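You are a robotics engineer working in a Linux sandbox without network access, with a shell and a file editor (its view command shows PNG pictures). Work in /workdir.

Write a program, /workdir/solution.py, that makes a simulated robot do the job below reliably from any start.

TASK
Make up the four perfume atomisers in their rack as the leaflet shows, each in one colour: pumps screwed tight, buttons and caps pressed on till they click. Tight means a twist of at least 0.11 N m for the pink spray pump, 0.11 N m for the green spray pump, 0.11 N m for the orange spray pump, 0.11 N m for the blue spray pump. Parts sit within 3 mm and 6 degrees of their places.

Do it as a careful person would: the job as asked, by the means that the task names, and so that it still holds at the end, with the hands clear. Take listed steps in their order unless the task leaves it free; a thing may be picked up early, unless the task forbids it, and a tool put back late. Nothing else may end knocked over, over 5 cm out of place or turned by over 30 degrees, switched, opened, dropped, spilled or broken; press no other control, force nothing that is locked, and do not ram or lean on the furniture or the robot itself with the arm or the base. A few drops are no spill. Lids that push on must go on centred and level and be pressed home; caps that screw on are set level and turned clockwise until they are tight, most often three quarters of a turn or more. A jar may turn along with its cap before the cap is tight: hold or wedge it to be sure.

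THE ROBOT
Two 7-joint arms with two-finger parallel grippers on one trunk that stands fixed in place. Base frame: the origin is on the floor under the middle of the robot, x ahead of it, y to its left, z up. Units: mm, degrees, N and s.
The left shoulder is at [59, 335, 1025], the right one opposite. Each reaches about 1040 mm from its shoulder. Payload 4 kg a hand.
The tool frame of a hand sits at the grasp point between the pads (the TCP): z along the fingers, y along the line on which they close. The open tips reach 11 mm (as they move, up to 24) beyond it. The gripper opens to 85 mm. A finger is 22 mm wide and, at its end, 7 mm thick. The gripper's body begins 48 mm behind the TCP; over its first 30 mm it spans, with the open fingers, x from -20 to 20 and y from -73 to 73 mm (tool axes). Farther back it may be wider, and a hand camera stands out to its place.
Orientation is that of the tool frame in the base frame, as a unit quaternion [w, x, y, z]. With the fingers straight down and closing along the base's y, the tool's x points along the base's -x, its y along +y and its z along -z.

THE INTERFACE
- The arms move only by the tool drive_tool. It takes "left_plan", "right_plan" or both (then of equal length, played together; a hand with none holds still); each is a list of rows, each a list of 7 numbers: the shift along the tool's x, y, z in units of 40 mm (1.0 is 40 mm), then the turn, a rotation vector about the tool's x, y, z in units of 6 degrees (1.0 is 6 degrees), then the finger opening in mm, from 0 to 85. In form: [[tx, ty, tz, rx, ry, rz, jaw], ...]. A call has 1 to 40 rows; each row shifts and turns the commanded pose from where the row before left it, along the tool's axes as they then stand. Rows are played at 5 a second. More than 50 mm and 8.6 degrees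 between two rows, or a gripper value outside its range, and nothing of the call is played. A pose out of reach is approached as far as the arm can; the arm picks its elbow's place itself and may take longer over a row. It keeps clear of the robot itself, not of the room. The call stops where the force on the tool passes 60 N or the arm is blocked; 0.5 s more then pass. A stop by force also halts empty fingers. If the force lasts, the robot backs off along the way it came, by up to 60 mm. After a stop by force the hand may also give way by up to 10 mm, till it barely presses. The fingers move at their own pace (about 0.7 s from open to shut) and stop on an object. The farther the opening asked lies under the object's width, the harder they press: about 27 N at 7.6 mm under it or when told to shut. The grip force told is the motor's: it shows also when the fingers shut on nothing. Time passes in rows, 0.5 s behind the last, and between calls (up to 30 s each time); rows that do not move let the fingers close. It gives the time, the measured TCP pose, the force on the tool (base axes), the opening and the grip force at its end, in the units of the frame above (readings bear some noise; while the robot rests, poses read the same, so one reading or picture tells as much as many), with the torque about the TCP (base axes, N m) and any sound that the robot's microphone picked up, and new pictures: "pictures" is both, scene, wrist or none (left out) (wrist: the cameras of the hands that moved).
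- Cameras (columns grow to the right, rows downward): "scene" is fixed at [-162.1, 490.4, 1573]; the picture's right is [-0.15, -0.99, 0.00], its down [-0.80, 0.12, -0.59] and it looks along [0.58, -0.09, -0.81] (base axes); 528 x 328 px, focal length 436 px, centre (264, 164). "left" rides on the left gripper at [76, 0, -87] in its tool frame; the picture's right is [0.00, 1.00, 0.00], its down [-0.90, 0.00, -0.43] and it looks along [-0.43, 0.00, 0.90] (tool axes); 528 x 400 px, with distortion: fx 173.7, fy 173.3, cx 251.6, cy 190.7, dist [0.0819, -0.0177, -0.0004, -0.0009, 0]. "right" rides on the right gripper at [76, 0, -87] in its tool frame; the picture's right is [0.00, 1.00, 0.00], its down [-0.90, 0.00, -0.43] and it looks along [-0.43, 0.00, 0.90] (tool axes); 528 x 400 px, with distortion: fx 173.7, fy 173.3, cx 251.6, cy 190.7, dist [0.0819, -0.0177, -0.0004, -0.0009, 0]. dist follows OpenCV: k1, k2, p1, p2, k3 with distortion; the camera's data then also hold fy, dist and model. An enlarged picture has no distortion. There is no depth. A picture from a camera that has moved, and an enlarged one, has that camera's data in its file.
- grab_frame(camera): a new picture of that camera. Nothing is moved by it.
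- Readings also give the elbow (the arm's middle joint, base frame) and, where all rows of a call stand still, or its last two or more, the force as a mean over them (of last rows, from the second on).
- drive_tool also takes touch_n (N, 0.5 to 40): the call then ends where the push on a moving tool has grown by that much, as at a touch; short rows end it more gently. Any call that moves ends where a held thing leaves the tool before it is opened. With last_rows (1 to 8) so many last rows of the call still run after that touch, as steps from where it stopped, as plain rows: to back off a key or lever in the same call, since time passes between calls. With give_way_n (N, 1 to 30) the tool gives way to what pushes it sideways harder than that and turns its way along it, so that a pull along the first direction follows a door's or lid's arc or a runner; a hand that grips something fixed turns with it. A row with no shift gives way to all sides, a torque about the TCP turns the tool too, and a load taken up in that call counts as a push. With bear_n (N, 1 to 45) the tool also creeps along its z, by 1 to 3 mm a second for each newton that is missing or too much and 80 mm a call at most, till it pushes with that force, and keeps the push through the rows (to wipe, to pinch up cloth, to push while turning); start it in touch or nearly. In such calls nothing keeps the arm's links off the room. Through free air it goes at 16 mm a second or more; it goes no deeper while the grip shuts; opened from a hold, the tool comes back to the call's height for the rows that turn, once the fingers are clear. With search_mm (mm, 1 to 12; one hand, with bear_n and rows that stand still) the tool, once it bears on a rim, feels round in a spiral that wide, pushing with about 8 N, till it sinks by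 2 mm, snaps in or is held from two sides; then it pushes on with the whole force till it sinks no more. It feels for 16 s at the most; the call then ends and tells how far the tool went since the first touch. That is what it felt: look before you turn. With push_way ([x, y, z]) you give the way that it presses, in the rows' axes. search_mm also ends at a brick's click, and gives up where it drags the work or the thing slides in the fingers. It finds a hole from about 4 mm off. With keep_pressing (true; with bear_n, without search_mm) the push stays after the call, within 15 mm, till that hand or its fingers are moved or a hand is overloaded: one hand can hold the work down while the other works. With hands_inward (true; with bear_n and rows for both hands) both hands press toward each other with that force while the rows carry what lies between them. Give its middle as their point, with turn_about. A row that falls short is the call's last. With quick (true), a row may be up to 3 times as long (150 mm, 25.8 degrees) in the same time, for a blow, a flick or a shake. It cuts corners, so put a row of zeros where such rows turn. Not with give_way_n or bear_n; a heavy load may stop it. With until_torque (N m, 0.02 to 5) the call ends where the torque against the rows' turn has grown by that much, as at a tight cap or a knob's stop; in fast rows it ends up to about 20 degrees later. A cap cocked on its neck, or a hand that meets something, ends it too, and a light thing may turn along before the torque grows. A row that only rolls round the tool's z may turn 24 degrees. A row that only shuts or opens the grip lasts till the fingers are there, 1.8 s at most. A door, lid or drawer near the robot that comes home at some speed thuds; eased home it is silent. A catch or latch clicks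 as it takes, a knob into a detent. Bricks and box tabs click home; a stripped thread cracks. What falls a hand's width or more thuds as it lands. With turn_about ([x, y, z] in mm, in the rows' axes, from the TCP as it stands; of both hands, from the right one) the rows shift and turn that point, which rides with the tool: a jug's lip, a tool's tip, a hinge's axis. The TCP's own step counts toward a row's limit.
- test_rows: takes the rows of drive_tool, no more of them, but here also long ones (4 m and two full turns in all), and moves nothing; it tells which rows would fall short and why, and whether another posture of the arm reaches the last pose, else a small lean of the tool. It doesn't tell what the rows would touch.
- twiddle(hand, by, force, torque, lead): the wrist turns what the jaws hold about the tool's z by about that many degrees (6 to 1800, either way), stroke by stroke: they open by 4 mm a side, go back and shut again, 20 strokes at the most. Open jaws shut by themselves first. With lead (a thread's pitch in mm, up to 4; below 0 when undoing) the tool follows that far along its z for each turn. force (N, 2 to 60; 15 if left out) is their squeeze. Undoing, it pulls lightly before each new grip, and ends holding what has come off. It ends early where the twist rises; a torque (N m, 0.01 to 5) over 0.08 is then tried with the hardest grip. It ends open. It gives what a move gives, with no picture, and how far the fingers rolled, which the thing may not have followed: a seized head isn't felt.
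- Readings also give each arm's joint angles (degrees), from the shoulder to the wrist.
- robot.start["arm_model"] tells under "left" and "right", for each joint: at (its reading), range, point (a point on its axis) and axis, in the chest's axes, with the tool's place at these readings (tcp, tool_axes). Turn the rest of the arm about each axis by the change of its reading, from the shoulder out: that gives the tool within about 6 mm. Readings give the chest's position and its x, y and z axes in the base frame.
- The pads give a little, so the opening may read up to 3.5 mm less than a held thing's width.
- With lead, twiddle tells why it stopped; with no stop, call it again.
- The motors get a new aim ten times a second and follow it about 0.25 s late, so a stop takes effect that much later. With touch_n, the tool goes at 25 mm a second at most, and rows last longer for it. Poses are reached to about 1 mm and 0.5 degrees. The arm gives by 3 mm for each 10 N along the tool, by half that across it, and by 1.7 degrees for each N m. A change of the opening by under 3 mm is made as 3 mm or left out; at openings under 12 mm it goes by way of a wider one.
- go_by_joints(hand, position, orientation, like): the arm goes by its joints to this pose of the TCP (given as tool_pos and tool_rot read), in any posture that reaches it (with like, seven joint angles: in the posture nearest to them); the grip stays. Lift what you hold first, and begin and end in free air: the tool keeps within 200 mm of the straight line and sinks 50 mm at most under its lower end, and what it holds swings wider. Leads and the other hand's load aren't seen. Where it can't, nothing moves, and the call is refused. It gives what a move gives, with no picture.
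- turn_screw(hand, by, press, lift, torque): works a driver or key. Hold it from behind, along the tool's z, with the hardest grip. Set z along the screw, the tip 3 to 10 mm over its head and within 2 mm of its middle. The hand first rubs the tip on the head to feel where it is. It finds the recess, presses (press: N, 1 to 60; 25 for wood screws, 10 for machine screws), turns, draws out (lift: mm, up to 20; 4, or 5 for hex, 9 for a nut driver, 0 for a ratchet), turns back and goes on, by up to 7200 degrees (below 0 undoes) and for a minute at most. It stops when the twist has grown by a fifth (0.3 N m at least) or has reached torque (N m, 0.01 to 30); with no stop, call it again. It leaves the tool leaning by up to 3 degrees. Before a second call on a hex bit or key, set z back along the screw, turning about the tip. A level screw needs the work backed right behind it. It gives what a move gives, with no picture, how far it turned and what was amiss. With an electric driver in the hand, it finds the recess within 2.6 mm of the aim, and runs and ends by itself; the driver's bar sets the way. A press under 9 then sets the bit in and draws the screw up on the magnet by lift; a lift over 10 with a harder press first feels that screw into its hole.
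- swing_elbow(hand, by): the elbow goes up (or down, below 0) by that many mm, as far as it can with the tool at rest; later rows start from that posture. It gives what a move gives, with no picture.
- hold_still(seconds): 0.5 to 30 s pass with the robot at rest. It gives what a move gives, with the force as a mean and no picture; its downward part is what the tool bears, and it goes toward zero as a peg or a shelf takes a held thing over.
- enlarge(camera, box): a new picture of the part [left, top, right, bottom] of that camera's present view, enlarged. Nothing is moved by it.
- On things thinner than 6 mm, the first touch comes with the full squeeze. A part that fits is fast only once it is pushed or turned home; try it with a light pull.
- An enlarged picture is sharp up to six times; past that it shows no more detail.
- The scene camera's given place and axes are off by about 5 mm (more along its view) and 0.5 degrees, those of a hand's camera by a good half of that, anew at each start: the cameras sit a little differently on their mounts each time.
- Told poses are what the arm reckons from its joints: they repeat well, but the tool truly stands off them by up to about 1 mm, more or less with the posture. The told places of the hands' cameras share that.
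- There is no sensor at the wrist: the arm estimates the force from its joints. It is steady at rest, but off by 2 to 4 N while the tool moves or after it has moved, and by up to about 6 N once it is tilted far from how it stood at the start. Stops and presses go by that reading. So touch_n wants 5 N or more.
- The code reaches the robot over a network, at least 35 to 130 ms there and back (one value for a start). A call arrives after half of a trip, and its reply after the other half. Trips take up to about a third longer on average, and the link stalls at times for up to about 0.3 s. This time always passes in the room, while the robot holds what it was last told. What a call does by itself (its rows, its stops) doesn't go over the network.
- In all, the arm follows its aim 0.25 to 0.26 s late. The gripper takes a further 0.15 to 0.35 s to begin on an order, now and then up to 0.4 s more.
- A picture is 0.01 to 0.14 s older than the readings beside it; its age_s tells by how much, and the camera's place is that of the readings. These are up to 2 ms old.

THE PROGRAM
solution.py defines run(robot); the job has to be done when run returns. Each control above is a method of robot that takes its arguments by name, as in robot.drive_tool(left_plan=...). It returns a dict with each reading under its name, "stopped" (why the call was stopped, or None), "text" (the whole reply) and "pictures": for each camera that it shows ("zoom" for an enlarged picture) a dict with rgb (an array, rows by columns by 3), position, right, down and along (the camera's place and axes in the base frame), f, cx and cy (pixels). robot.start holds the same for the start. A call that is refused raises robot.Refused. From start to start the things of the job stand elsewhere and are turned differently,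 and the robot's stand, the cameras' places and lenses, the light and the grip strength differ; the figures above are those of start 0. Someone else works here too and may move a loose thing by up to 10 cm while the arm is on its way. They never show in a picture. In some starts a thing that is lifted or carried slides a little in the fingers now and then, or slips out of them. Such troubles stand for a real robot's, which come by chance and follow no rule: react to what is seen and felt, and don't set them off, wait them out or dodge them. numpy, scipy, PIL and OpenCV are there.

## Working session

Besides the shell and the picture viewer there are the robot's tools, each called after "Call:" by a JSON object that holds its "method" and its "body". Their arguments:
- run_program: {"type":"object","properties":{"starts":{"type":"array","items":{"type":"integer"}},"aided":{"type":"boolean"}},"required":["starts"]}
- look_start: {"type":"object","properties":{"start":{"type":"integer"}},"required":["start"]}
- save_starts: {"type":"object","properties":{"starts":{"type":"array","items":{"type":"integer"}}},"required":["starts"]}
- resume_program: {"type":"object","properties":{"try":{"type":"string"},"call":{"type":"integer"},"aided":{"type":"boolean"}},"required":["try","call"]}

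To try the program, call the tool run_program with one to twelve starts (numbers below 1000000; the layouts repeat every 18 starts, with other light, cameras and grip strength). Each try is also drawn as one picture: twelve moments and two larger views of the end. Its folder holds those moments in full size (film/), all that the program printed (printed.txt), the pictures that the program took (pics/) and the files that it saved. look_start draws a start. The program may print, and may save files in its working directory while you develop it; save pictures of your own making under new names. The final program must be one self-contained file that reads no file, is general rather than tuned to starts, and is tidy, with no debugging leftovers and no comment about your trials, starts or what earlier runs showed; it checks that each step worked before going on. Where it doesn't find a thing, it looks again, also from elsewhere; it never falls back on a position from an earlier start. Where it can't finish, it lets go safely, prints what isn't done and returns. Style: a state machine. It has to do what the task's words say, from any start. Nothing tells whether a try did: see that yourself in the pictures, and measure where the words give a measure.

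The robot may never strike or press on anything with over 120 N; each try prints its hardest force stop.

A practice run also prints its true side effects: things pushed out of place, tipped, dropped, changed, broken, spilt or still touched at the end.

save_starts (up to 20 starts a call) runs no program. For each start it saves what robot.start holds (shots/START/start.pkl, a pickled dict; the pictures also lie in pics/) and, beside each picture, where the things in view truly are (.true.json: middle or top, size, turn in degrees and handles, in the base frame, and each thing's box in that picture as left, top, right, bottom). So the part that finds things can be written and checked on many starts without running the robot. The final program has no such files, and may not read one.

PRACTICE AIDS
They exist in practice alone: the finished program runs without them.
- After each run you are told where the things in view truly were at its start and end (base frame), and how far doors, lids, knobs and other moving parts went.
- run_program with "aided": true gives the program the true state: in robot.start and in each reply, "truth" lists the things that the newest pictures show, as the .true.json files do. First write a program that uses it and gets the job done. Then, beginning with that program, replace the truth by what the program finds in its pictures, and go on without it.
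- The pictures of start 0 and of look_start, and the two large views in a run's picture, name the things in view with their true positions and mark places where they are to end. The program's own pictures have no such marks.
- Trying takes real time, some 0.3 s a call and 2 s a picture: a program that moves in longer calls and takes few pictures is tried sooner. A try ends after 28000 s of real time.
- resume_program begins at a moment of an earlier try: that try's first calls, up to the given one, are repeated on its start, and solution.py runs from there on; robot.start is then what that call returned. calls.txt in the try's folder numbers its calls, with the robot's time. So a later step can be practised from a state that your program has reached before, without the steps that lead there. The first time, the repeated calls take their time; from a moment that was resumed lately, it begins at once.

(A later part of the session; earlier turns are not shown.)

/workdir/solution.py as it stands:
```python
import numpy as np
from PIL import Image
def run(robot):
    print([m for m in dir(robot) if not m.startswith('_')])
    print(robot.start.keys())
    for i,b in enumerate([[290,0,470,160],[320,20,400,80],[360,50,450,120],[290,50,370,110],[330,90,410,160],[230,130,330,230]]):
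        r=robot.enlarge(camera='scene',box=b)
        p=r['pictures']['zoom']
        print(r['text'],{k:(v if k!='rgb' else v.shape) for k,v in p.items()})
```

Call:
{"method": "run_program", "body": {"starts": [7], "aided": true}}

```text
start 7: the program ran to its end; ended at 0 s after 6 calls; force stops 0; side effects: none; picture: runs/003_start7/film.png
truly, at the start (base frame, mm): pink perfume vial middle [804.0, 139.0, 788.0], turned -21.0 degrees; green perfume vial middle [610.0, 281.0, 788.0], turned -26.0 degrees; orange perfume vial middle [790.0, 202.0, 788.0], turned -55.0 degrees; blue perfume vial middle [704.0, 334.0, 788.0], turned -133.0 degrees; pink spray pump middle [706.0, -133.0, 798.0], turned -90.0 degrees; pink atomiser cap middle [607.0, -106.0, 771.0], turned -22.0 degrees; green spray pump middle [706.0, -243.0, 798.0], turned -90.0 degrees; green spray button middle [568.0, 464.0, 763.0], turned -21.0 degrees; green atomiser cap middle [787.0, -228.0, 771.0], turned -115.0 degrees; orange spray pump middle [706.0, -78.0, 798.0], turned -90.0 degrees; orange spray button middle [780.0, 382.0, 763.0], turned -155.0 degrees; orange atomiser cap middle [623.0, 16.0, 771.0], turned -77.0 degrees; blue spray pump middle [706.0, -188.0, 798.0], turned -90.0 degrees; blue spray button middle [743.0, 270.0, 763.0], turned 163.0 degrees; blue atomiser cap middle [545.0, -95.0, 771.0], turned 81.0 degrees; atomiser work board middle [686.0, 100.0, 771.0], turned -90.0 degrees
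truly, at the end (base frame, mm): pink perfume vial middle [804.0, 139.0, 788.0], turned -21.0 degrees; green perfume vial middle [610.0, 281.0, 788.0], turned -26.0 degrees; orange perfume vial middle [790.0, 202.0, 788.0], turned -55.0 degrees; blue perfume vial middle [704.0, 334.0, 788.0], turned -133.0 degrees; pink spray pump middle [706.0, -133.0, 798.0], turned -90.0 degrees; pink atomiser cap middle [607.0, -106.0, 771.0], turned -22.0 degrees; green spray pump middle [706.0, -243.0, 798.0], turned -90.0 degrees; green spray button middle [568.0, 464.0, 763.0], turned -21.0 degrees; green atomiser cap middle [787.0, -228.0, 771.0], turned -115.0 degrees; orange spray pump middle [706.0, -78.0, 798.0], turned -90.0 degrees; orange spray button middle [780.0, 382.0, 763.0], turned -155.0 degrees; orange atomiser cap middle [623.0, 16.0, 771.0], turned -77.0 degrees; blue spray pump middle [706.0, -188.0, 798.0], turned -90.0 degrees; blue spray button middle [743.0, 270.0, 763.0], turned 163.0 degrees; blue atomiser cap middle [545.0, -95.0, 771.0], turned 81.0 degrees; atomiser work board middle [686.0, 100.0, 771.0], turned -90.0 degrees
['Refused', 'start']
dict_keys(['stopped', 'text', 't', 'left_tool_pos', 'left_tool_rot', 'left_ft_force', 'left_ft_torque', 'left_finger_gap', 'left_grasp_force', 'left_joint angles', 'left_elbow', 'right_tool_pos', 'right_tool_rot', 'right_ft_force', 'right_ft_torque', 'right_finger_gap', 'right_grasp_force', 'right_joint angles', 'right_elbow', 'chest position', 'chest axes', 'truth', 'pictures', 'arm_model'])
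2.05 times; it has an f, cx and cy of its own {'position': array([ 538.9, -199.5, 1734.3]), 'right': array([ 0.9041, -0.4274,  0.    ]), 'down': array([-0.4009, -0.8481, -0.3464]), 'along': array([ 0.148 ,  0.3132, -0.9381]), 'f': 770.0, 'cx': 26.2, 'cy': 336.2, 'age_s': 0.084, 'rgb': (328, 528, 3)}
5.47 times; it has an f, cx and cy of its own {'position': array([ 538.9, -199.5, 1734.3]), 'right': array([ 0.9041, -0.4274,  0.    ]), 'down': array([-0.4009, -0.8481, -0.3464]), 'along': array([ 0.148 ,  0.3132, -0.9381]), 'f': 2053.2, 'cx': -260.8, 'cy': 787.2, 'age_s': 0.087, 'rgb': (328, 528, 3)}
4.69 times; it has an f, cx and cy of its own {'position': array([ 538.9, -199.5, 1734.3]), 'right': array([ 0.9041, -0.4274,  0.    ]), 'down': array([-0.4009, -0.8481, -0.3464]), 'along': array([ 0.148 ,  0.3132, -0.9381]), 'f': 1759.9, 'cx': -396.7, 'cy': 534.2, 'age_s': 0.09, 'rgb': (328, 528, 3)}
5.47 times; it has an f, cx and cy of its own {'position': array([ 538.9, -199.5, 1734.3]), 'right': array([ 0.9041, -0.4274,  0.    ]), 'down': array([-0.4009, -0.8481, -0.3464]), 'along': array([ 0.148 ,  0.3132, -0.9381]), 'f': 2053.2, 'cx': -96.8, 'cy': 623.2, 'age_s': 0.074, 'rgb': (328, 528, 3)}
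4.69 times; it has an f, cx and cy of its own {'position': array([ 538.9, -199.5, 1734.3]), 'right': array([ 0.9041, -0.4274,  0.    ]), 'down': array([-0.4009, -0.8481, -0.3464]), 'along': array([ 0.148 ,  0.3132, -0.9381]), 'f': 1759.9, 'cx': -232.7, 'cy': 346.7, 'age_s': 0.087, 'rgb': (328, 528, 3)}
3.28 times; it has an f, cx and cy of its own {'position': array([ 538.9, -199.5, 1734.3]), 'right': array([ 0.9041, -0.4274,  0.    ]), 'down': array([-0.4009, -0.8481, -0.3464]), 'along': array([ 0.148 ,  0.3132, -0.9381]), 'f': 1231.9, 'cx': 211.5, 'cy': 111.5, 'age_s': 0.08, 'rgb': (328, 528, 3)}
```

```bash
cd /workdir; ls -R runs/003_start7; cat > dev/mont.py <<'E'
import sys
from PIL import Image, ImageDraw
import os
out=sys.argv[1]; cols=int(sys.argv[2]); fs=sys.argv[3:]
sc=float(os.environ.get('SC',1))
ims=[Image.open(f).convert('RGB') for f in fs]
ims=[i.resize((int(i.width*sc),int(i.height*sc)),Image.LANCZOS) for i in ims]
w=max(i.width for i in ims);h=max(i.height for i in ims)
M=Image.new('RGB',(w*cols,h*((len(ims)+cols-1)//cols)))
for k,i in enumerate(ims):
    ImageDraw.Draw(i).text((2,2),os.path.basename(fs[k]),fill=(255,255,0))
    M.paste(i,(w*(k%cols),h*(k//cols)))
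M.save(out)
E
python3 dev/mont.py dev/a.png 3 runs/003_start7/pics/*zoom*.png
```

```text
runs/003_start7:
calls.txt
film
film.png
pics
printed.txt
solution.py

runs/003_start7/film:
00_0s.png
01_0s.png
02_0s.png
03_0s.png
04_0s.png
05_0s.png
06_0s.png
07_0s.png
08_0s.png
09_0s.png
10_0s.png
11_0s.png

runs/003_start7/pics:
000_left.json
000_left.png
000_right.json
000_right.png
000_scene.json
000_scene.png
001_zoom.json
001_zoom.png
002_zoom.json
002_zoom.png
003_zoom.json
003_zoom.png
004_zoom.json
004_zoom.png
005_zoom.json
005_zoom.png
006_zoom.json
006_zoom.png
```

View /workdir/dev/a.png

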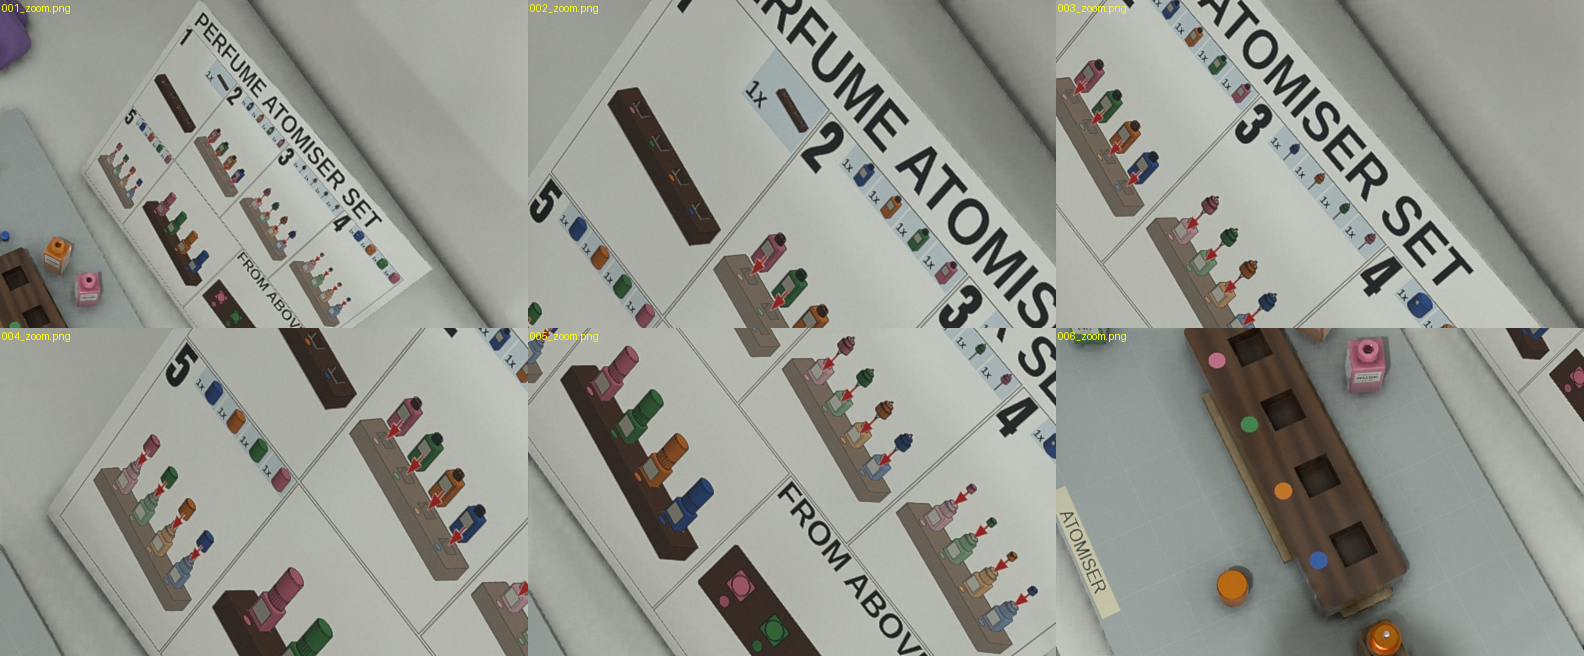

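```bash
cd /workdir; cat > dev/plib.py <<'E'
import math, time, pickle
import numpy as np
import cv2
from scipy.spatial.transform import Rotation as Rot
np.set_printoptions(precision=2,suppress=True,linewidth=200)
def q2R(q): return Rot.from_quat([q[1],q[2],q[3],q[0]]).as_matrix()
def R2q(R):
    x,y,z,w=Rot.from_matrix(R).as_quat(); return [float(w),float(x),float(y),float(z)]
def rz(a): return Rot.from_euler('z',a,degrees=True).as_matrix()
def ry(a): return Rot.from_euler('y',a,degrees=True).as_matrix()
def rx(a): return Rot.from_euler('x',a,degrees=True).as_matrix()
def down(yaw,pitch=0):
    "yaw: the way in which the camera side (tool x) points"
    return rz(yaw)@np.diag([1.,-1,-1])@ry(pitch)
class H:
    def __init__(s,robot,side,st):
        s.r=robot;s.side=side;s.st=st;s.jaw=float(min(85,st['last'][side+'_finger_gap']))
    def up(s,r):
        if s.side+'_tool_pos' in r: s.st['last']=r
        return r
    def g(s,k): return s.st['last'][s.side+'_'+k]
    @property
    def p(s): return np.array(s.g('tool_pos'))
    @property
    def R(s): return q2R(s.g('tool_rot'))
    def rows(s,p,R,jaw,step=40,astep=8,p0=None,R0=None):
        p0=s.p if p0 is None else p0; R0=s.R if R0 is None else R0
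        rv=Rot.from_matrix(R0.T@R).as_rotvec(degrees=True)
        n=max(1,math.ceil(np.linalg.norm(p-p0)/step),math.ceil(np.linalg.norm(rv)/astep))
        out=[];Rc=R0
        for i in range(n):
            out.append([*(Rc.T@(p-p0)/n/40),*(rv/n/6),jaw]); Rc=Rc@Rot.from_rotvec(rv/n,degrees=True).as_matrix()
        return [[float(v) for v in r] for r in out]
    def drive(s,rows,**k):
        return s.up(s.r.drive_tool(**{s.side+'_plan':rows},**k))
    def go(s,p,R=None,jaw=None,step=40,astep=8,v=True,**k):
        p=np.array(p,float); R=s.R if R is None else R
        if jaw is not None: s.jaw=jaw
        rows=s.rows(p,R,s.jaw,step,astep)
        t0=time.time()
        for i in range(0,len(rows),40): 
            r=s.drive(rows[i:i+40],**k)
            if r['stopped']: break
        if v: print(f"go {s.side} n={len(rows)} t={r['t']} real={time.time()-t0:.1f} to",p,'err',s.p-p,Rot.from_matrix(R.T@s.R).as_rotvec(degrees=True),'F',s.g('ft_force'),'gap',s.g('finger_gap'),s.g('grasp_force'),r['stopped'],s.g('joint angles'))
        return r
    def grip(s,jaw):
        s.jaw=jaw
        r=s.drive([[0,0,0,0,0,0,jaw]])
        print('grip',jaw,r['t'],s.g('finger_gap'),s.g('grasp_force'),s.g('ft_force'),s.p,r['stopped']); return r
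    def pic(s):
        return s.r.grab_frame(camera=s.side)['pictures'][s.side]
    def px(s,P):
        c=s.R.T@(np.array(P)-s.p)-np.array([76,0,-87.])
        z=c@[-.43,0,.903]; u=c[1]/z; v=c@[-.903,0,-.43]/z
        r2=u*u+v*v; k=1+.0819*r2-.0177*r2*r2
        return 251.6+173.7*u*k,190.7+173.3*v*k,z
    def zoom(s,P,half=40):
        u,v,z=s.px(P); w=max(44,173.7*half/z*1.32); h=w/1.32
        u=min(max(u,w),528-w); v=min(max(v,h),400-h)
        t0=time.time()
        r=s.r.enlarge(camera=s.side,box=[int(u-w),int(v-h),int(u+w),int(v+h)])
        p=r['pictures']['zoom']
        print('zoom',r['text'],p['f'],p['cx'],p['cy'],p['rgb'].shape,f'real {time.time()-t0:.1f}')
        return p
def setup(robot):
    st={'last':robot.start}
    T={t['name']:t for t in robot.start.get('truth',[])}
    return H(robot,'left',st),H(robot,'right',st),T
E
cat > dev/p1.py <<'E'
def run(robot):
    L,Rr,T=setup(robot)
    print(robot.start['truth'][0])
    # leaflet
    L.go([700,100,1000],down(180),pictures='both')
    L.go([740,100,960],down(180,-35),pictures='both')
    for b in ([100,20,260,140],[220,20,380,140],[100,120,260,240],[220,120,380,240]):
        robot.enlarge(camera='left',box=b)
    L.go([700,100,1000],down(180))
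    for P,h in (([610,281,788],45),([568,464,763],20),([623,16,771],30),([706,-78,815],45),([716,130,786],60)):
        P=np.array(P,float)
        L.go([P[0],P[1],900],down(180))
        L.go([P[0],P[1],P[2]+65],down(180),pictures='wrist')
        L.zoom(P,h)
        L.go([P[0],P[1],900],down(180))
    r=L.go([500,100,1000],down(180))
    print(r['text'])
    r=L.drive([[0,0,0,0,0,0,85]]);print(r['text'])
    r=L.drive([[0,0,0,0,0,0,85]]);print(r['text'])
    r=robot.test_rows(left_plan=[[-20,0,0,0,0,0,85]]);print(r)
    r=robot.test_rows(left_plan=[[0,0,0,0,0,30,85]]);print(r)
    r=robot.test_rows(left_plan=[[0,0,0,0,0,-30,85]]);print(r)
    for j in (60,40,30,20,12,5,0):
        L.grip(j); L.pic()
E
cat dev/plib.py dev/p1.py > solution.py
```

```text
(no output)
```

Call:
{"method": "run_program", "body": {"starts": [7], "aided": true}}

```text
start 7: the program ran to its end; ended at 43 s after 47 calls; force stops 0; side effects: none; picture: runs/004_start7/film.png
truly, at the start (base frame, mm): pink perfume vial middle [804.0, 139.0, 788.0], turned -21.0 degrees; green perfume vial middle [610.0, 281.0, 788.0], turned -26.0 degrees; orange perfume vial middle [790.0, 202.0, 788.0], turned -55.0 degrees; blue perfume vial middle [704.0, 334.0, 788.0], turned -133.0 degrees; pink spray pump middle [706.0, -133.0, 798.0], turned -90.0 degrees; pink atomiser cap middle [607.0, -106.0, 771.0], turned -22.0 degrees; green spray pump middle [706.0, -243.0, 798.0], turned -90.0 degrees; green spray button middle [568.0, 464.0, 763.0], turned -21.0 degrees; green atomiser cap middle [787.0, -228.0, 771.0], turned -115.0 degrees; orange spray pump middle [706.0, -78.0, 798.0], turned -90.0 degrees; orange spray button middle [780.0, 382.0, 763.0], turned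 -155.0 degrees; orange atomiser cap middle [623.0, 16.0, 771.0], turned -77.0 degrees; blue spray pump middle [706.0, -188.0, 798.0], turned -90.0 degrees; blue spray button middle [743.0, 270.0, 763.0], turned 163.0 degrees; blue atomiser cap middle [545.0, -95.0, 771.0], turned 81.0 degrees; atomiser work board middle [686.0, 100.0, 771.0], turned -90.0 degrees
truly, at the end (base frame, mm): pink perfume vial middle [804.0, 139.0, 788.0], turned -21.0 degrees; green perfume vial middle [610.0, 281.0, 788.0], turned -26.0 degrees; orange perfume vial middle [790.0, 202.0, 788.0], turned -55.0 degrees; blue perfume vial middle [704.0, 334.0, 788.0], turned -133.0 degrees; pink spray pump middle [706.0, -133.0, 798.0], turned -90.0 degrees; pink spray button middle [627.0, 332.0, 763.0], turned 144.0 degrees; pink atomiser cap middle [607.0, -106.0, 771.0], turned -22.0 degrees; green spray pump middle [706.0, -243.0, 798.0], turned -90.0 degrees; green spray button middle [568.0, 464.0, 763.0], turned -21.0 degrees; green atomiser cap middle [787.0, -228.0, 771.0], turned -115.0 degrees; orange spray pump middle [706.0, -78.0, 798.0], turned -90.0 degrees; orange spray button middle [780.0, 382.0, 763.0], turned -155.0 degrees; orange atomiser cap middle [623.0, 16.0, 771.0], turned -77.0 degrees; blue spray pump middle [706.0, -188.0, 798.0], turned -90.0 degrees; blue spray button middle [743.0, 270.0, 763.0], turned 163.0 degrees; blue atomiser cap middle [545.0, -95.0, 771.0], turned 81.0 degrees
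], 'size': [28.0, 28.0, 60.0], 'yaw': -55.0, 'tilt': 0, 'foot_top_z': [758.0, 818.0]}, {'name': 'blue perfume vial', 'centre': [704.0, 334.0, 788.0], 'size': [28.0, 28.0, 60.0], 'yaw': -133.0, 'tilt': 0, 'foot_top_z': [758.0, 818.0]}, {'name': 'pink spray pump', 'centre': [706.0, -133.0, 798.0], 'size': [25.0, 25.0, 71.0], 'yaw': -90.0, 'tilt': 0, 'foot_top_z': [763.0, 834.0]}, {'name': 'pink spray button', 'centre': [627.0, 332.0, 763.0], 'size': [13.0, 13.0, 11.0], 'yaw': 144.0, 'tilt': 0, 'foot_top_z': [758.0, 769.0]}, {'name': 'pink atomiser cap', 'centre': [607.0, -106.0, 771.0], 'size': [25.0, 25.0, 27.0], 'yaw': -22.0, 'tilt': 0, 'foot_top_z': [758.0, 785.0]}, {'name': 'green spray pump', 'centre': [706.0, -243.0, 798.0], 'size': [25.0, 25.0, 71.0], 'yaw': -90.0, 'tilt': 0, 'foot_top_z': [763.0, 834.0]}, {'name': 'green atomiser cap', 'centre': [787.0, -228.0, 771.0], 'size': [25.0, 25.0, 27.0], 'yaw': -115.0, 'tilt': 0, 'foot_top_z': [758.0, 785.0]}, {'name': 'orange spray pump', 'centre': [706.0, -78.0, 798.0], 'size': [25.0, 25.0, 71.0], 'yaw': -90.0, 'tilt': 0, 'foot_top_z': [763.0, 834.0]}, {'name': 'orange spray button', 'centre': [780.0, 382.0, 763.0], 'size': [13.0, 13.0, 11.0], 'yaw': -155.0, 'tilt': 0, 'foot_top_z': [758.0, 769.0]}, {'name': 'orange atomiser cap', 'centre': [623.0, 16.0, 771.0], 'size': [25.0, 25.0, 27.0], 'yaw': -77.0, 'tilt': 0, 'foot_top_z': [758.0, 785.0]}, {'name': 'blue spray pump', 'centre': [706.0, -188.0, 798.0], 'size': [25.0, 25.0, 71.0], 'yaw': -90.0, 'tilt': 0, 'foot_top_z': [763.0, 834.0]}, {'name': 'blue spray button', 'centre': [743.0, 270.0, 763.0], 'size': [13.0, 13.0, 11.0], 'yaw': 163.0, 'tilt': 0, 'foot_top_z': [758.0, 769.0]}, {'name': 'blue atomiser cap', 'centre': [545.0, -95.0, 771.0], 'size': [25.0, 25.0, 27.0],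 'yaw': 81.0, 'tilt': 0, 'foot_top_z': [758.0, 785.0]}, {'name': 'atomiser work board', 'centre': [686.0, 100.0, 771.0], 'size': [730.0, 340.0, 63.0], 'yaw': -90.0, 'tilt': 0, 'foot_top_z': [740.0, 803.0]}], 'pictures': {}}
grip 60 35.7 60.5 0.1 [-0.2, -0.1, -1.1] [ 500.8  100.3 1001. ] None
grip 40 37.0 40.3 0.0 [-0.2, -0.1, -1.1] [ 500.8  100.3 1001.1] None
grip 30 38.2 30.2 0.0 [-0.3, 0.0, -1.1] [ 500.8  100.3 1001.1] None
grip 20 39.4 20.5 0.0 [-0.2, 0.0, -1.0] [ 500.9  100.3 1001.1] None
grip 12 40.7 12.2 0.1 [-0.2, 0.0, -1.1] [ 500.8  100.3 1001.1] None
grip 5 41.9 4.7 0.0 [-0.3, 0.0, -1.1] [ 500.9  100.3 1001.1] None
grip 0 43.2 0.0 23.7 [-0.3, 0.0, -1.2] [ 500.8  100.3 1001.1] None
```

```bash
cd /workdir; cut -c1-330 runs/004_start7/printed.txt | head -70; ls runs/004_start7/pics/*.png; head -5 runs/004_start7/calls.txt | cut -c1-300
```

```text
{'name': 'pink perfume vial', 'centre': [804.0, 139.0, 788.0], 'size': [28.0, 28.0, 60.0], 'yaw': -21.0, 'tilt': 0, 'foot_top_z': [758.0, 818.0]}
go left n=8 t=2.8 real=3.7 to [ 700.  100. 1000.] err [-0.9  0.7 -0.2] [ 0.11 -0.23 -0.11] F [-0.1, 0.3, 0.5] gap 85.3 0.1 None [19.5, 67.2, -28.3, 1.3, 28.0, 111.4, 159.8]
go left n=5 t=5.0 real=3.6 to [740. 100. 960.] err [ 0.1 -0.4 -0.5] [-0.11  0.34  0.03] F [-1.0, 0.2, 0.1] gap 85.3 0.1 None [11.4, 42.5, -24.8, 74.6, 49.1, 42.3, 123.7]
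go left n=5 t=7.6 real=2.5 to [ 700.  100. 1000.] err [-0.3  0.6 -0.1] [ 0.11 -0.34  0.11] F [-0.4, -0.8, -2.4] gap 85.3 0.0 None [19.3, 67.0, -31.1, 2.0, 30.7, 111.0, 159.7]
go left n=6 t=10.6 real=3.4 to [610. 281. 900.] err [ 0.8 -0.5  0.8] [-0.46  0.23  0.11] F [0.3, 0.2, -1.2] gap 85.3 0.0 None [-10.9, 44.0, -30.9, 74.8, 23.0, 67.5, 158.4]
go left n=2 t=12.3 real=2.5 to [610. 281. 853.] err [-1.   0.8 -0.3] [ 0.23 -0.   -0.  ] F [0.0, 0.0, -1.1] gap 85.3 0.2 None [-11.4, 47.0, -30.1, 79.0, 24.6, 60.5, 157.2]
zoom 4.35 times; it has an f, cx and cy of its own 756.2 268.2 180.9 (399, 528, 3) real 0.6
go left n=2 t=13.4 real=1.0 to [610. 281. 900.] err [ 0.6 -0.2  0.8] [ 0.34 -0.   -0.  ] F [0.3, 0.0, -1.8] gap 85.3 0.1 None [-11.7, 43.9, -31.6, 75.3, 23.0, 67.0, 158.5]
go left n=5 t=14.9 real=1.3 to [568. 464. 900.] err [-0.1  0.2  0.7] [-0.23  0.11 -0.  ] F [-0.6, 0.2, -1.0] gap 85.3 0.0 None [-39.0, 44.6, -44.9, 81.3, 32.7, 67.6, 169.9]
go left n=2 t=15.9 real=1.4 to [568. 464. 828.] err [-0.3 -0.3 -0.1] [-0.34  0.   -0.  ] F [-0.8, 0.2, -0.9] gap 85.3 0.0 None [-37.7, 49.7, -41.5, 86.2, 36.9, 58.3, 166.4]
zoom 6.03 times; it has an f, cx and cy of its own 1048.0 267.3 179.6 (399, 528, 3) real 0.7
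go left n=2 t=17.0 real=1.1 to [568. 464. 900.] err [-0.4  0.1 -0.2] [ 0.23 -0.11 -0.11] F [-0.9, -0.3, -1.1] gap 85.3 0.0 None [-39.5, 44.6, -45.1, 81.5, 32.5, 67.2, 170.0]
go left n=12 t=20.7 real=3.2 to [623.  16. 900.] err [0.5 1.9 1.1] [ 0.23 -0.   -0.11] F [-0.6, 0.2, -1.4] gap 85.3 0.0 None [15.8, 58.1, -39.1, 48.1, 32.6, 82.0, 135.8]
go left n=2 t=22.4 real=2.5 to [623.  16. 836.] err [-0.3 -1.4 -0.5] [ 0.    0.11 -0.  ] F [-1.5, 0.1, -1.6] gap 85.3 0.1 None [15.6, 61.8, -37.7, 53.0, 34.0, 74.3, 133.9]
zoom 6.03 times; it has an f, cx and cy of its own 1047.0 255.4 179.6 (399, 528, 3) real 0.8
go left n=2 t=23.5 real=1.2 to [623.  16. 900.] err [-1.  -0.3  0.1] [ 0.11  0.11 -0.  ] F [-0.1, 0.6, -1.7] gap 85.3 0.0 None [16.2, 58.1, -38.7, 48.0, 32.2, 82.0, 135.9]
go left n=4 t=25.4 real=2.1 to [706. -78. 900.] err [-35.4  39.7   0. ] [-0.11 -0.34 -0.  ] F [-0.8, 0.2, -1.1] gap 85.3 0.0 None [31.0, 75.6, -34.5, 1.1, 34.6, 103.2, 148.4]
go left n=2 t=26.3 real=2.3 to [706. -78. 880.] err [-34.7  38.1  17.3] [-0.   -0.46 -0.  ] F [-0.3, 0.8, -0.5] gap 85.3 0.1 None [31.0, 75.7, -34.5, 1.4, 34.6, 102.7, 148.2]
zoom 5.15 times; it has an f, cx and cy of its own 894.5 435.1 85.8 (399, 528, 3) real 0.9
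go left n=2 t=27.1 real=1.2 to [706. -78. 900.] err [-34.4  37.3  -2.1] [ 0.11 -0.57 -0.  ] F [-1.5, 0.2, -2.0] gap 85.3 0.2 None [31.1, 75.8, -34.5, 1.1, 34.5, 102.7, 148.3]
go left n=5 t=28.9 real=1.9 to [716. 130. 900.] err [ 0.9 -0.5 -0.8] [ 0.11 -0.    0.11] F [0.0, -0.5, -1.3] gap 85.3 0.0 None [9.9, 65.1, -33.8, 29.0, 30.3, 90.0, 154.5]
go left n=2 t=29.8 real=2.3 to [716. 130. 851.] err [0.3 0.6 0.7] [-0.23 -0.11 -0.  ] F [0.4, 0.6, -1.1] gap 85.3 0.1 None [8.6, 66.5, -33.3, 35.5, 30.6, 83.1, 152.6]
zoom 3.30 times; it has an f, cx and cy of its own 572.9 268.6 192.1 (399, 528, 3) real 0.6
go left n=2 t=30.9 real=1.5 to [716. 130. 900.] err [-1.  -0.6 -0.7] [-0.11 -0.11 -0.  ] F [-0.5, 0.8, -2.9] gap 85.3 0.0 None [9.9, 64.7, -33.3, 29.9, 29.9, 89.6, 154.2]
go left n=6 t=32.8 real=3.0 to [ 500.  100. 1000.] err [0.4 0.6 1.4] [ 0.34 -0.23 -0.  ] F [-0.9, 0.1, -0.3] gap 85.3 0.2 None [3.8, 33.0, -40.6, 77.9, 21.2, 76.5, 135.4]
t: 32.8
left_tool_pos: [500.4, 100.6, 1001.4]
left_tool_rot: [0.002, 0.0, 1.0, -0.003]
left_ft_force: [-0.9, 0.1, -0.3]
left_ft_torque: [0.1, -0.14, 0.13]
left_finger_gap: 85.3
left_grasp_force: 0.2
left_joint angles: [3.8, 33.0, -40.6, 77.9, 21.2, 76.5, 135.4]
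left_elbow: [284.9, 322.0, 1380.1]
right_tool_pos: [496.8, -220.5, 1027.8]
right_tool_rot: [0.0, 0.001, 1.0, 0.0]
right_ft_force: [-0.9, 0.2, -0.6]
right_ft_torque: [-0.02, 0.05, -0.11]
right_finger_gap: 85.3
right_grasp_force: 0.0
right_joint angles: [-22.8, 32.6, -62.1, 83.3, 28.8, 81.2, 140.1]
right_elbow: [261.0, -424.1, 1381.9]
left joints allow a turn about the tool's z of: [70.0, -360.0]
chest position: [-0.3, -0.1, 1024.6]
chest axes: [[1.0, 0.0, 0.0], [0.0, 1.0, 0.0], [0.0, 0.0, 1.0]]
t: 33.6
left_tool_pos: [500.9, 100.2, 1000.7]
left_tool_rot: [0.0, 0.0, 1.0, -0.003]
left_ft_force: [0.1, -0.3, -0.6]
left_mean force: [0.17, -0.32, -0.7]
left_ft_torque: [0.18, 0.05, 0.12]
left_finger_gap: 85.3
left_grasp_force: 0.0
left_joint angles: [3.8, 33.1, -40.6, 77.7, 21.2, 76.6, 135.5]
left_elbow: [287.0, 322.0, 1379.0]
right_tool_pos: [496.9, -220.6, 1027.9]
right_tool_rot: [0.001, 0.001, 1.0, 0.0]
right_ft_force: [-0.8, 0.2, -0.6]
right_mean force: [-0.87, 0.21, -0.61]
right_ft_torque: [0.0, 0.04, -0.1]
right_finger_gap: 85.3
right_grasp_force: 0.0
right_joint angles: [-22.8, 32.6, -62.1, 83.3, 28.8, 81.2, 140.1]
right_elbow: [261.0, -424.1, 1381.9]
left joints allow a turn about the tool's z of: [70.0, -360.0]
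chest position: [-0.2, -0.1, 1024.6]
chest axes: [[1.0, 0.0, 0.0], [0.0, 1.0, 0.0], [0.0, 0.0, 1.0]]
t: 34.4
left_tool_pos: [500.9, 100.2, 1000.7]
left_tool_rot: [0.0, 0.0, 1.0, -0.003]
runs/004_start7/pics/000_left.png
runs/004_start7/pics/000_right.png
runs/004_start7/pics/000_scene.png
runs/004_start7/pics/001_left.png
runs/004_start7/pics/001_scene.png
runs/004_start7/pics/002_left.png
runs/004_start7/pics/002_scene.png
runs/004_start7/pics/003_zoom.png
runs/004_start7/pics/004_zoom.png
runs/004_start7/pics/005_zoom.png
runs/004_start7/pics/006_zoom.png
runs/004_start7/pics/010_left.png
runs/004_start7/pics/011_zoom.png
runs/004_start7/pics/014_left.png
runs/004_start7/pics/016_zoom.png
runs/004_start7/pics/019_left.png
runs/004_start7/pics/021_zoom.png
runs/004_start7/pics/024_left.png
runs/004_start7/pics/025_zoom.png
runs/004_start7/pics/029_left.png
runs/004_start7/pics/030_zoom.png
runs/004_start7/pics/040_left.png
runs/004_start7/pics/042_left.png
runs/004_start7/pics/044_left.png
runs/004_start7/pics/047_left.png
runs/004_start7/pics/049_left.png
runs/004_start7/pics/051_left.png
runs/004_start7/pics/053_left.png
1 2.8 s drive_tool
2 5.0 s drive_tool
3 5.1 s enlarge
4 5.1 s enlarge
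5 5.2 s enlarge
```

```bash
cd /workdir; P=runs/004_start7/pics; sed -n '70,200p' runs/004_start7/printed.txt | grep -a "'stopped'" | cut -c1-500; python3 dev/mont.py dev/a.png 3 $P/001_left.png $P/002_left.png $P/00[3-6]_zoom.png;  python3 dev/mont.py dev/b.png 3 $P/010_left.png $P/011_zoom.png $P/016_zoom.png $P/021_zoom.png $P/025_zoom.png $P/030_zoom.png $P/040_left.png $P/047_left.png $P/053_left.png
```

```text
{'stopped': None, 'text': 'left hand would fall short: row 1 (row 1: joint 4 at its end (1 is at the shoulder); short by 601.0 mm and 0.0 degrees; no clear posture reaches the last pose from here)', 'left hand would fall short': 'row 1 (row 1: joint 4 at its end (1 is at the shoulder); short by 601.0 mm and 0.0 degrees; no clear posture reaches the last pose from here)', 'truth': [{'name': 'pink perfume vial', 'centre': [804.0, 139.0, 788.0], 'size': [28.0, 28.0, 60.0], 'yaw': -21.0, 'tilt': 0, 
{'stopped': None, 'text': 'left hand would fall short: row 1 (row 1: joint 6, 7 at its end (1 is at the shoulder); short by 2.0 mm and 104.0 degrees; another posture of the arm reaches the last pose)', 'left hand would fall short': 'row 1 (row 1: joint 6, 7 at its end (1 is at the shoulder); short by 2.0 mm and 104.0 degrees; another posture of the arm reaches the last pose)', 'truth': [{'name': 'pink perfume vial', 'centre': [804.0, 139.0, 788.0], 'size': [28.0, 28.0, 60.0], 'yaw': -21.0, 'tilt
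{'stopped': None, 'text': 'every row is in reach', 'every row is in reach': '', 'truth': [{'name': 'pink perfume vial', 'centre': [804.0, 139.0, 788.0], 'size': [28.0, 28.0, 60.0], 'yaw': -21.0, 'tilt': 0, 'foot_top_z': [758.0, 818.0]}, {'name': 'green perfume vial', 'centre': [610.0, 281.0, 788.0], 'size': [28.0, 28.0, 60.0], 'yaw': -26.0, 'tilt': 0, 'foot_top_z': [758.0, 818.0]}, {'name': 'orange perfume vial', 'centre': [790.0, 202.0, 788.0], 'size': [28.0, 28.0, 60.0], 'yaw': -55.0, 'tilt': 
```

View /workdir/dev/a.png

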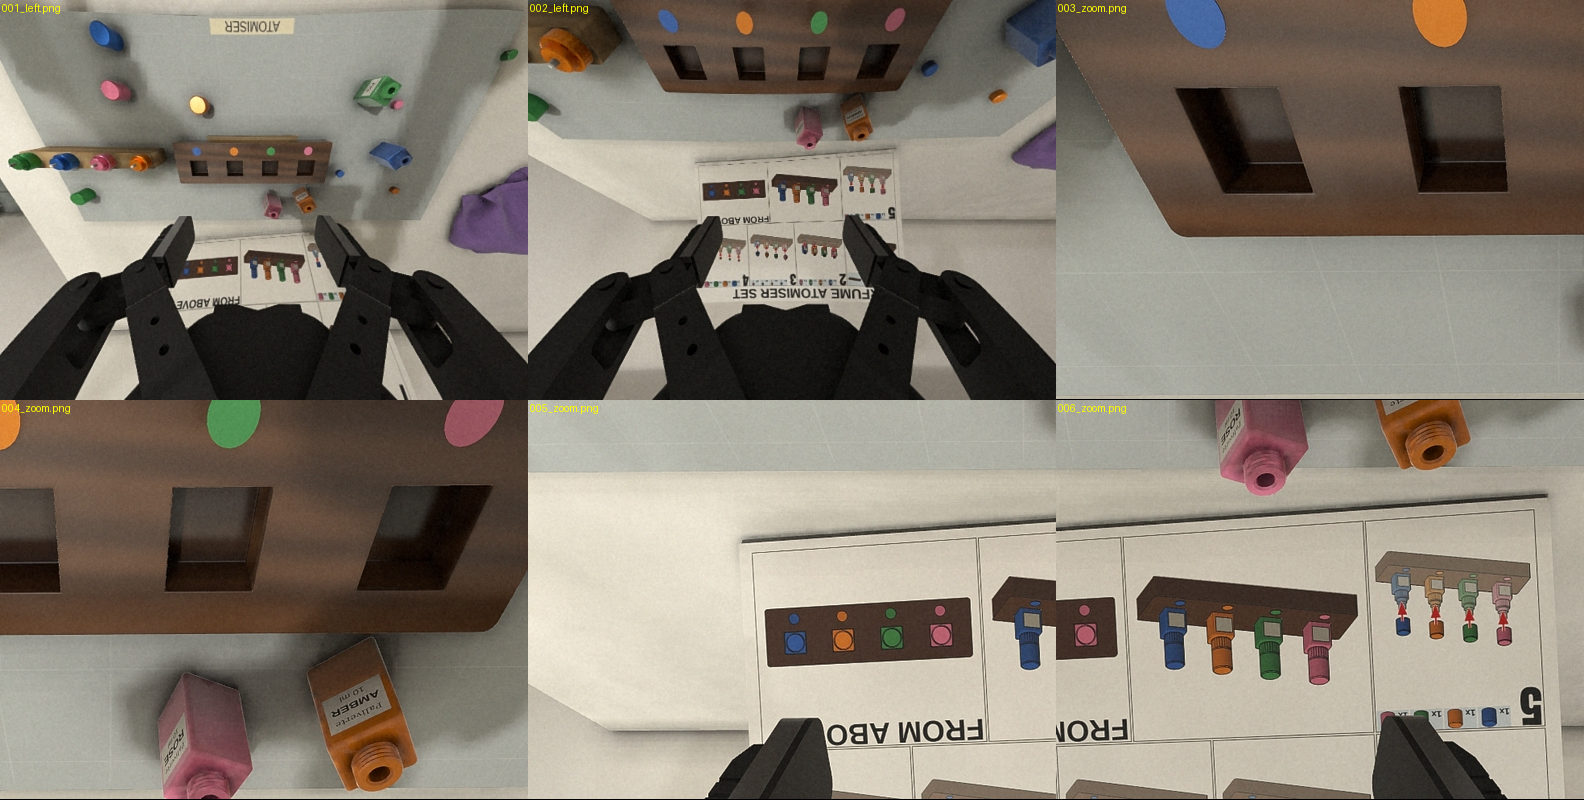

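View /workdir/dev/b.png

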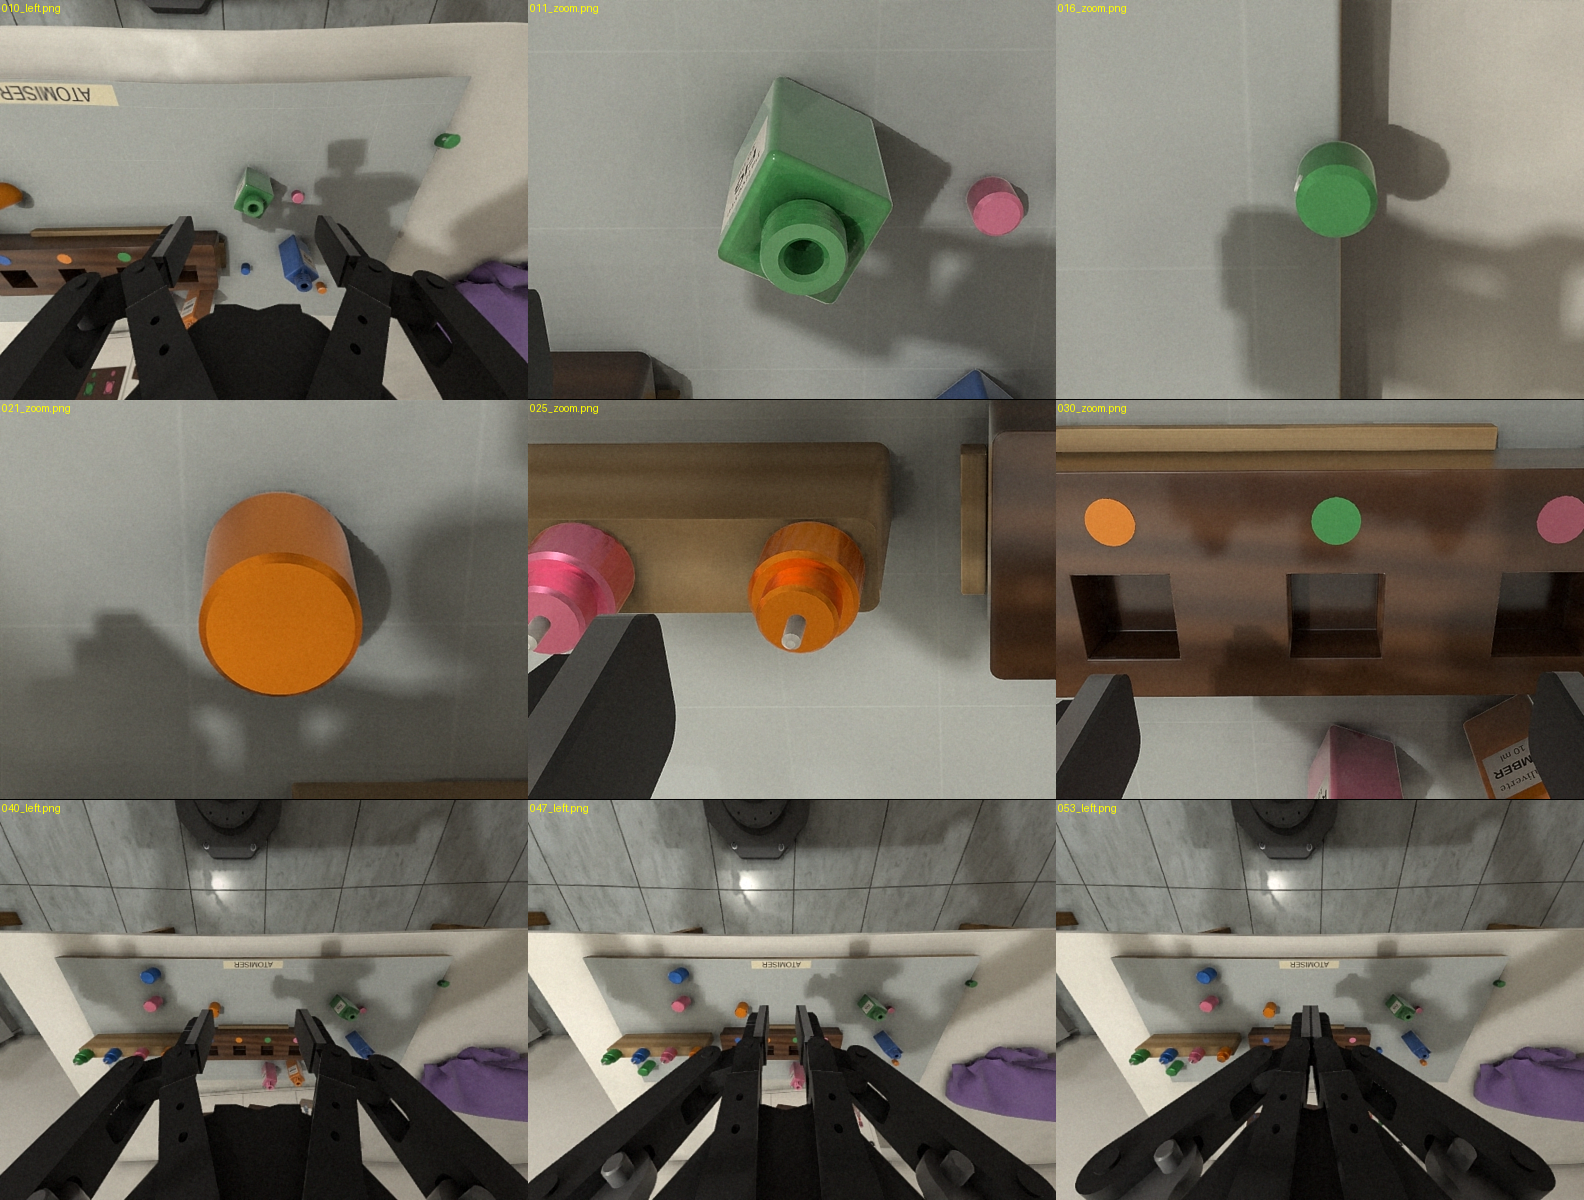

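```bash
cd /workdir; python3 - <<'E'
s=open('dev/plib.py').read()
s=s.replace("s.jaw=float(min(85,st['last'][side+'_finger_gap']))","s.jaw=float(min(85,st['last'][side+'_finger_gap']));s.cp=s.p;s.cR=s.R")
s=s.replace("p0=s.p if p0 is None else p0; R0=s.R if R0 is None else R0","p0=s.cp if p0 is None else p0; R0=s.cR if R0 is None else R0")
s=s.replace("""        return s.up(s.r.drive_tool(**{s.side+'_plan':rows},**k))
""","""        r=s.up(s.r.drive_tool(**{s.side+'_plan':rows},**k))
        for w in rows:
            s.cp=s.cp+s.cR@np.array(w[:3])*40; s.cR=s.cR@Rot.from_rotvec(np.array(w[3:6])*6,degrees=True).as_matrix()
        if r['stopped'] or 'bear_n' in k: s.cp=s.p;s.cR=s.R
        extra={a:b for a,b in r.items() if a not in ('text','truth','pictures','t','stopped') and not a.startswith(('left','right','chest'))}
        if extra: print('   EXTRA',extra)
        return r
""")
s=s.replace("R=s.R if R is None else R\n","R=s.cR if R is None else R\n")
s=s.replace("""    def pic(s):
        return s.r.grab_frame(camera=s.side)['pictures'][s.side]
""","""    def keep(s,p,tag):
        q=dict(p); q.update(tag=tag,side=s.side,tp=s.p,tR=s.R,gap=s.g('finger_gap'),joints=s.g('joint angles'),truth=s.st.get('truth'))
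        s.st.setdefault('log',[]).append(q); return p
    def dump(s): pickle.dump(s.st['log'],open('log.pkl','wb'))
    def wait(s,t=0.5):
        r=s.up(s.r.hold_still(seconds=t)); return r
    def pic(s,tag=''):
        r=s.r.grab_frame(camera=s.side); s.st['truth']=r.get('truth')
        return s.keep(r['pictures'][s.side],tag)
    def box(s,b,tag=''):
        r=s.r.enlarge(camera=s.side,box=b); s.st['truth']=r.get('truth')
        return s.keep(r['pictures']['zoom'],tag)
""")
i=s.index("        t0=time.time()\n        r=s.r.enlarge"); j=s.index("def setup")
s=s[:i]+"        return s.box([int(u-w),int(v-h),int(u+w),int(v+h)],tag)\n"+s[j:]
s=s.replace("def zoom(s,P,half=40):","def zoom(s,P,half=40,tag=''):")
open('dev/plib.py','w').write(s)
E
cat > dev/p2.py <<'E'
def run(robot):
    L,Rr,T=setup(robot)
    po=np.array(T['orange spray pump']['centre']); pg=np.array(T['green spray pump']['centre'])
    ex=(pg-po)/np.linalg.norm(pg-po); ey=np.cross([0,0,1],ex); C=po-178*ex-20*ey; C[2]=758
    A=L if C[1]>=0 else Rr
    rack=C+30*ey+[0,0,28]
    sh=np.array([60,330*(1 if A is L else -1),0.]); d=rack-sh; az=math.degrees(math.atan2(d[1],d[0]))
    A.go(C-60*ey+[0,0,200],down(180))
    A.wait(); print(A.p-A.cp)
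    for j in (85,60,40,20,0):
        A.grip(j); A.wait(); A.box([150,170,354,324],f'fing{j}'); 
        if j==85:
            A.box([140,190,228,256],'fingL'); A.box([290,190,378,256],'fingR');A.pic('full')
        if j==0: A.box([208,175,296,241],'fing0z')
    A.grip(85)
    q=A.cp.copy()
    for dd in ([.3,0,0],[.6,0,0],[.6,.5,0],[0,0,0],[0,0,.5],[0,0,0]):
        A.go(q+dd); A.wait(); print(A.p-A.cp)
    # roll sequence over the rack
    sg=-1
    for k in range(7):
        A.go(rack-20*ey+[0,0,110],down(180+45*k*(1 if A is L else 1)));A.wait(); print(A.p-A.cp)
        A.zoom(rack,135,f'roll{k}')
    A.dump()
E
cat dev/plib.py dev/p2.py > solution.py
```

```text
(no output)
```

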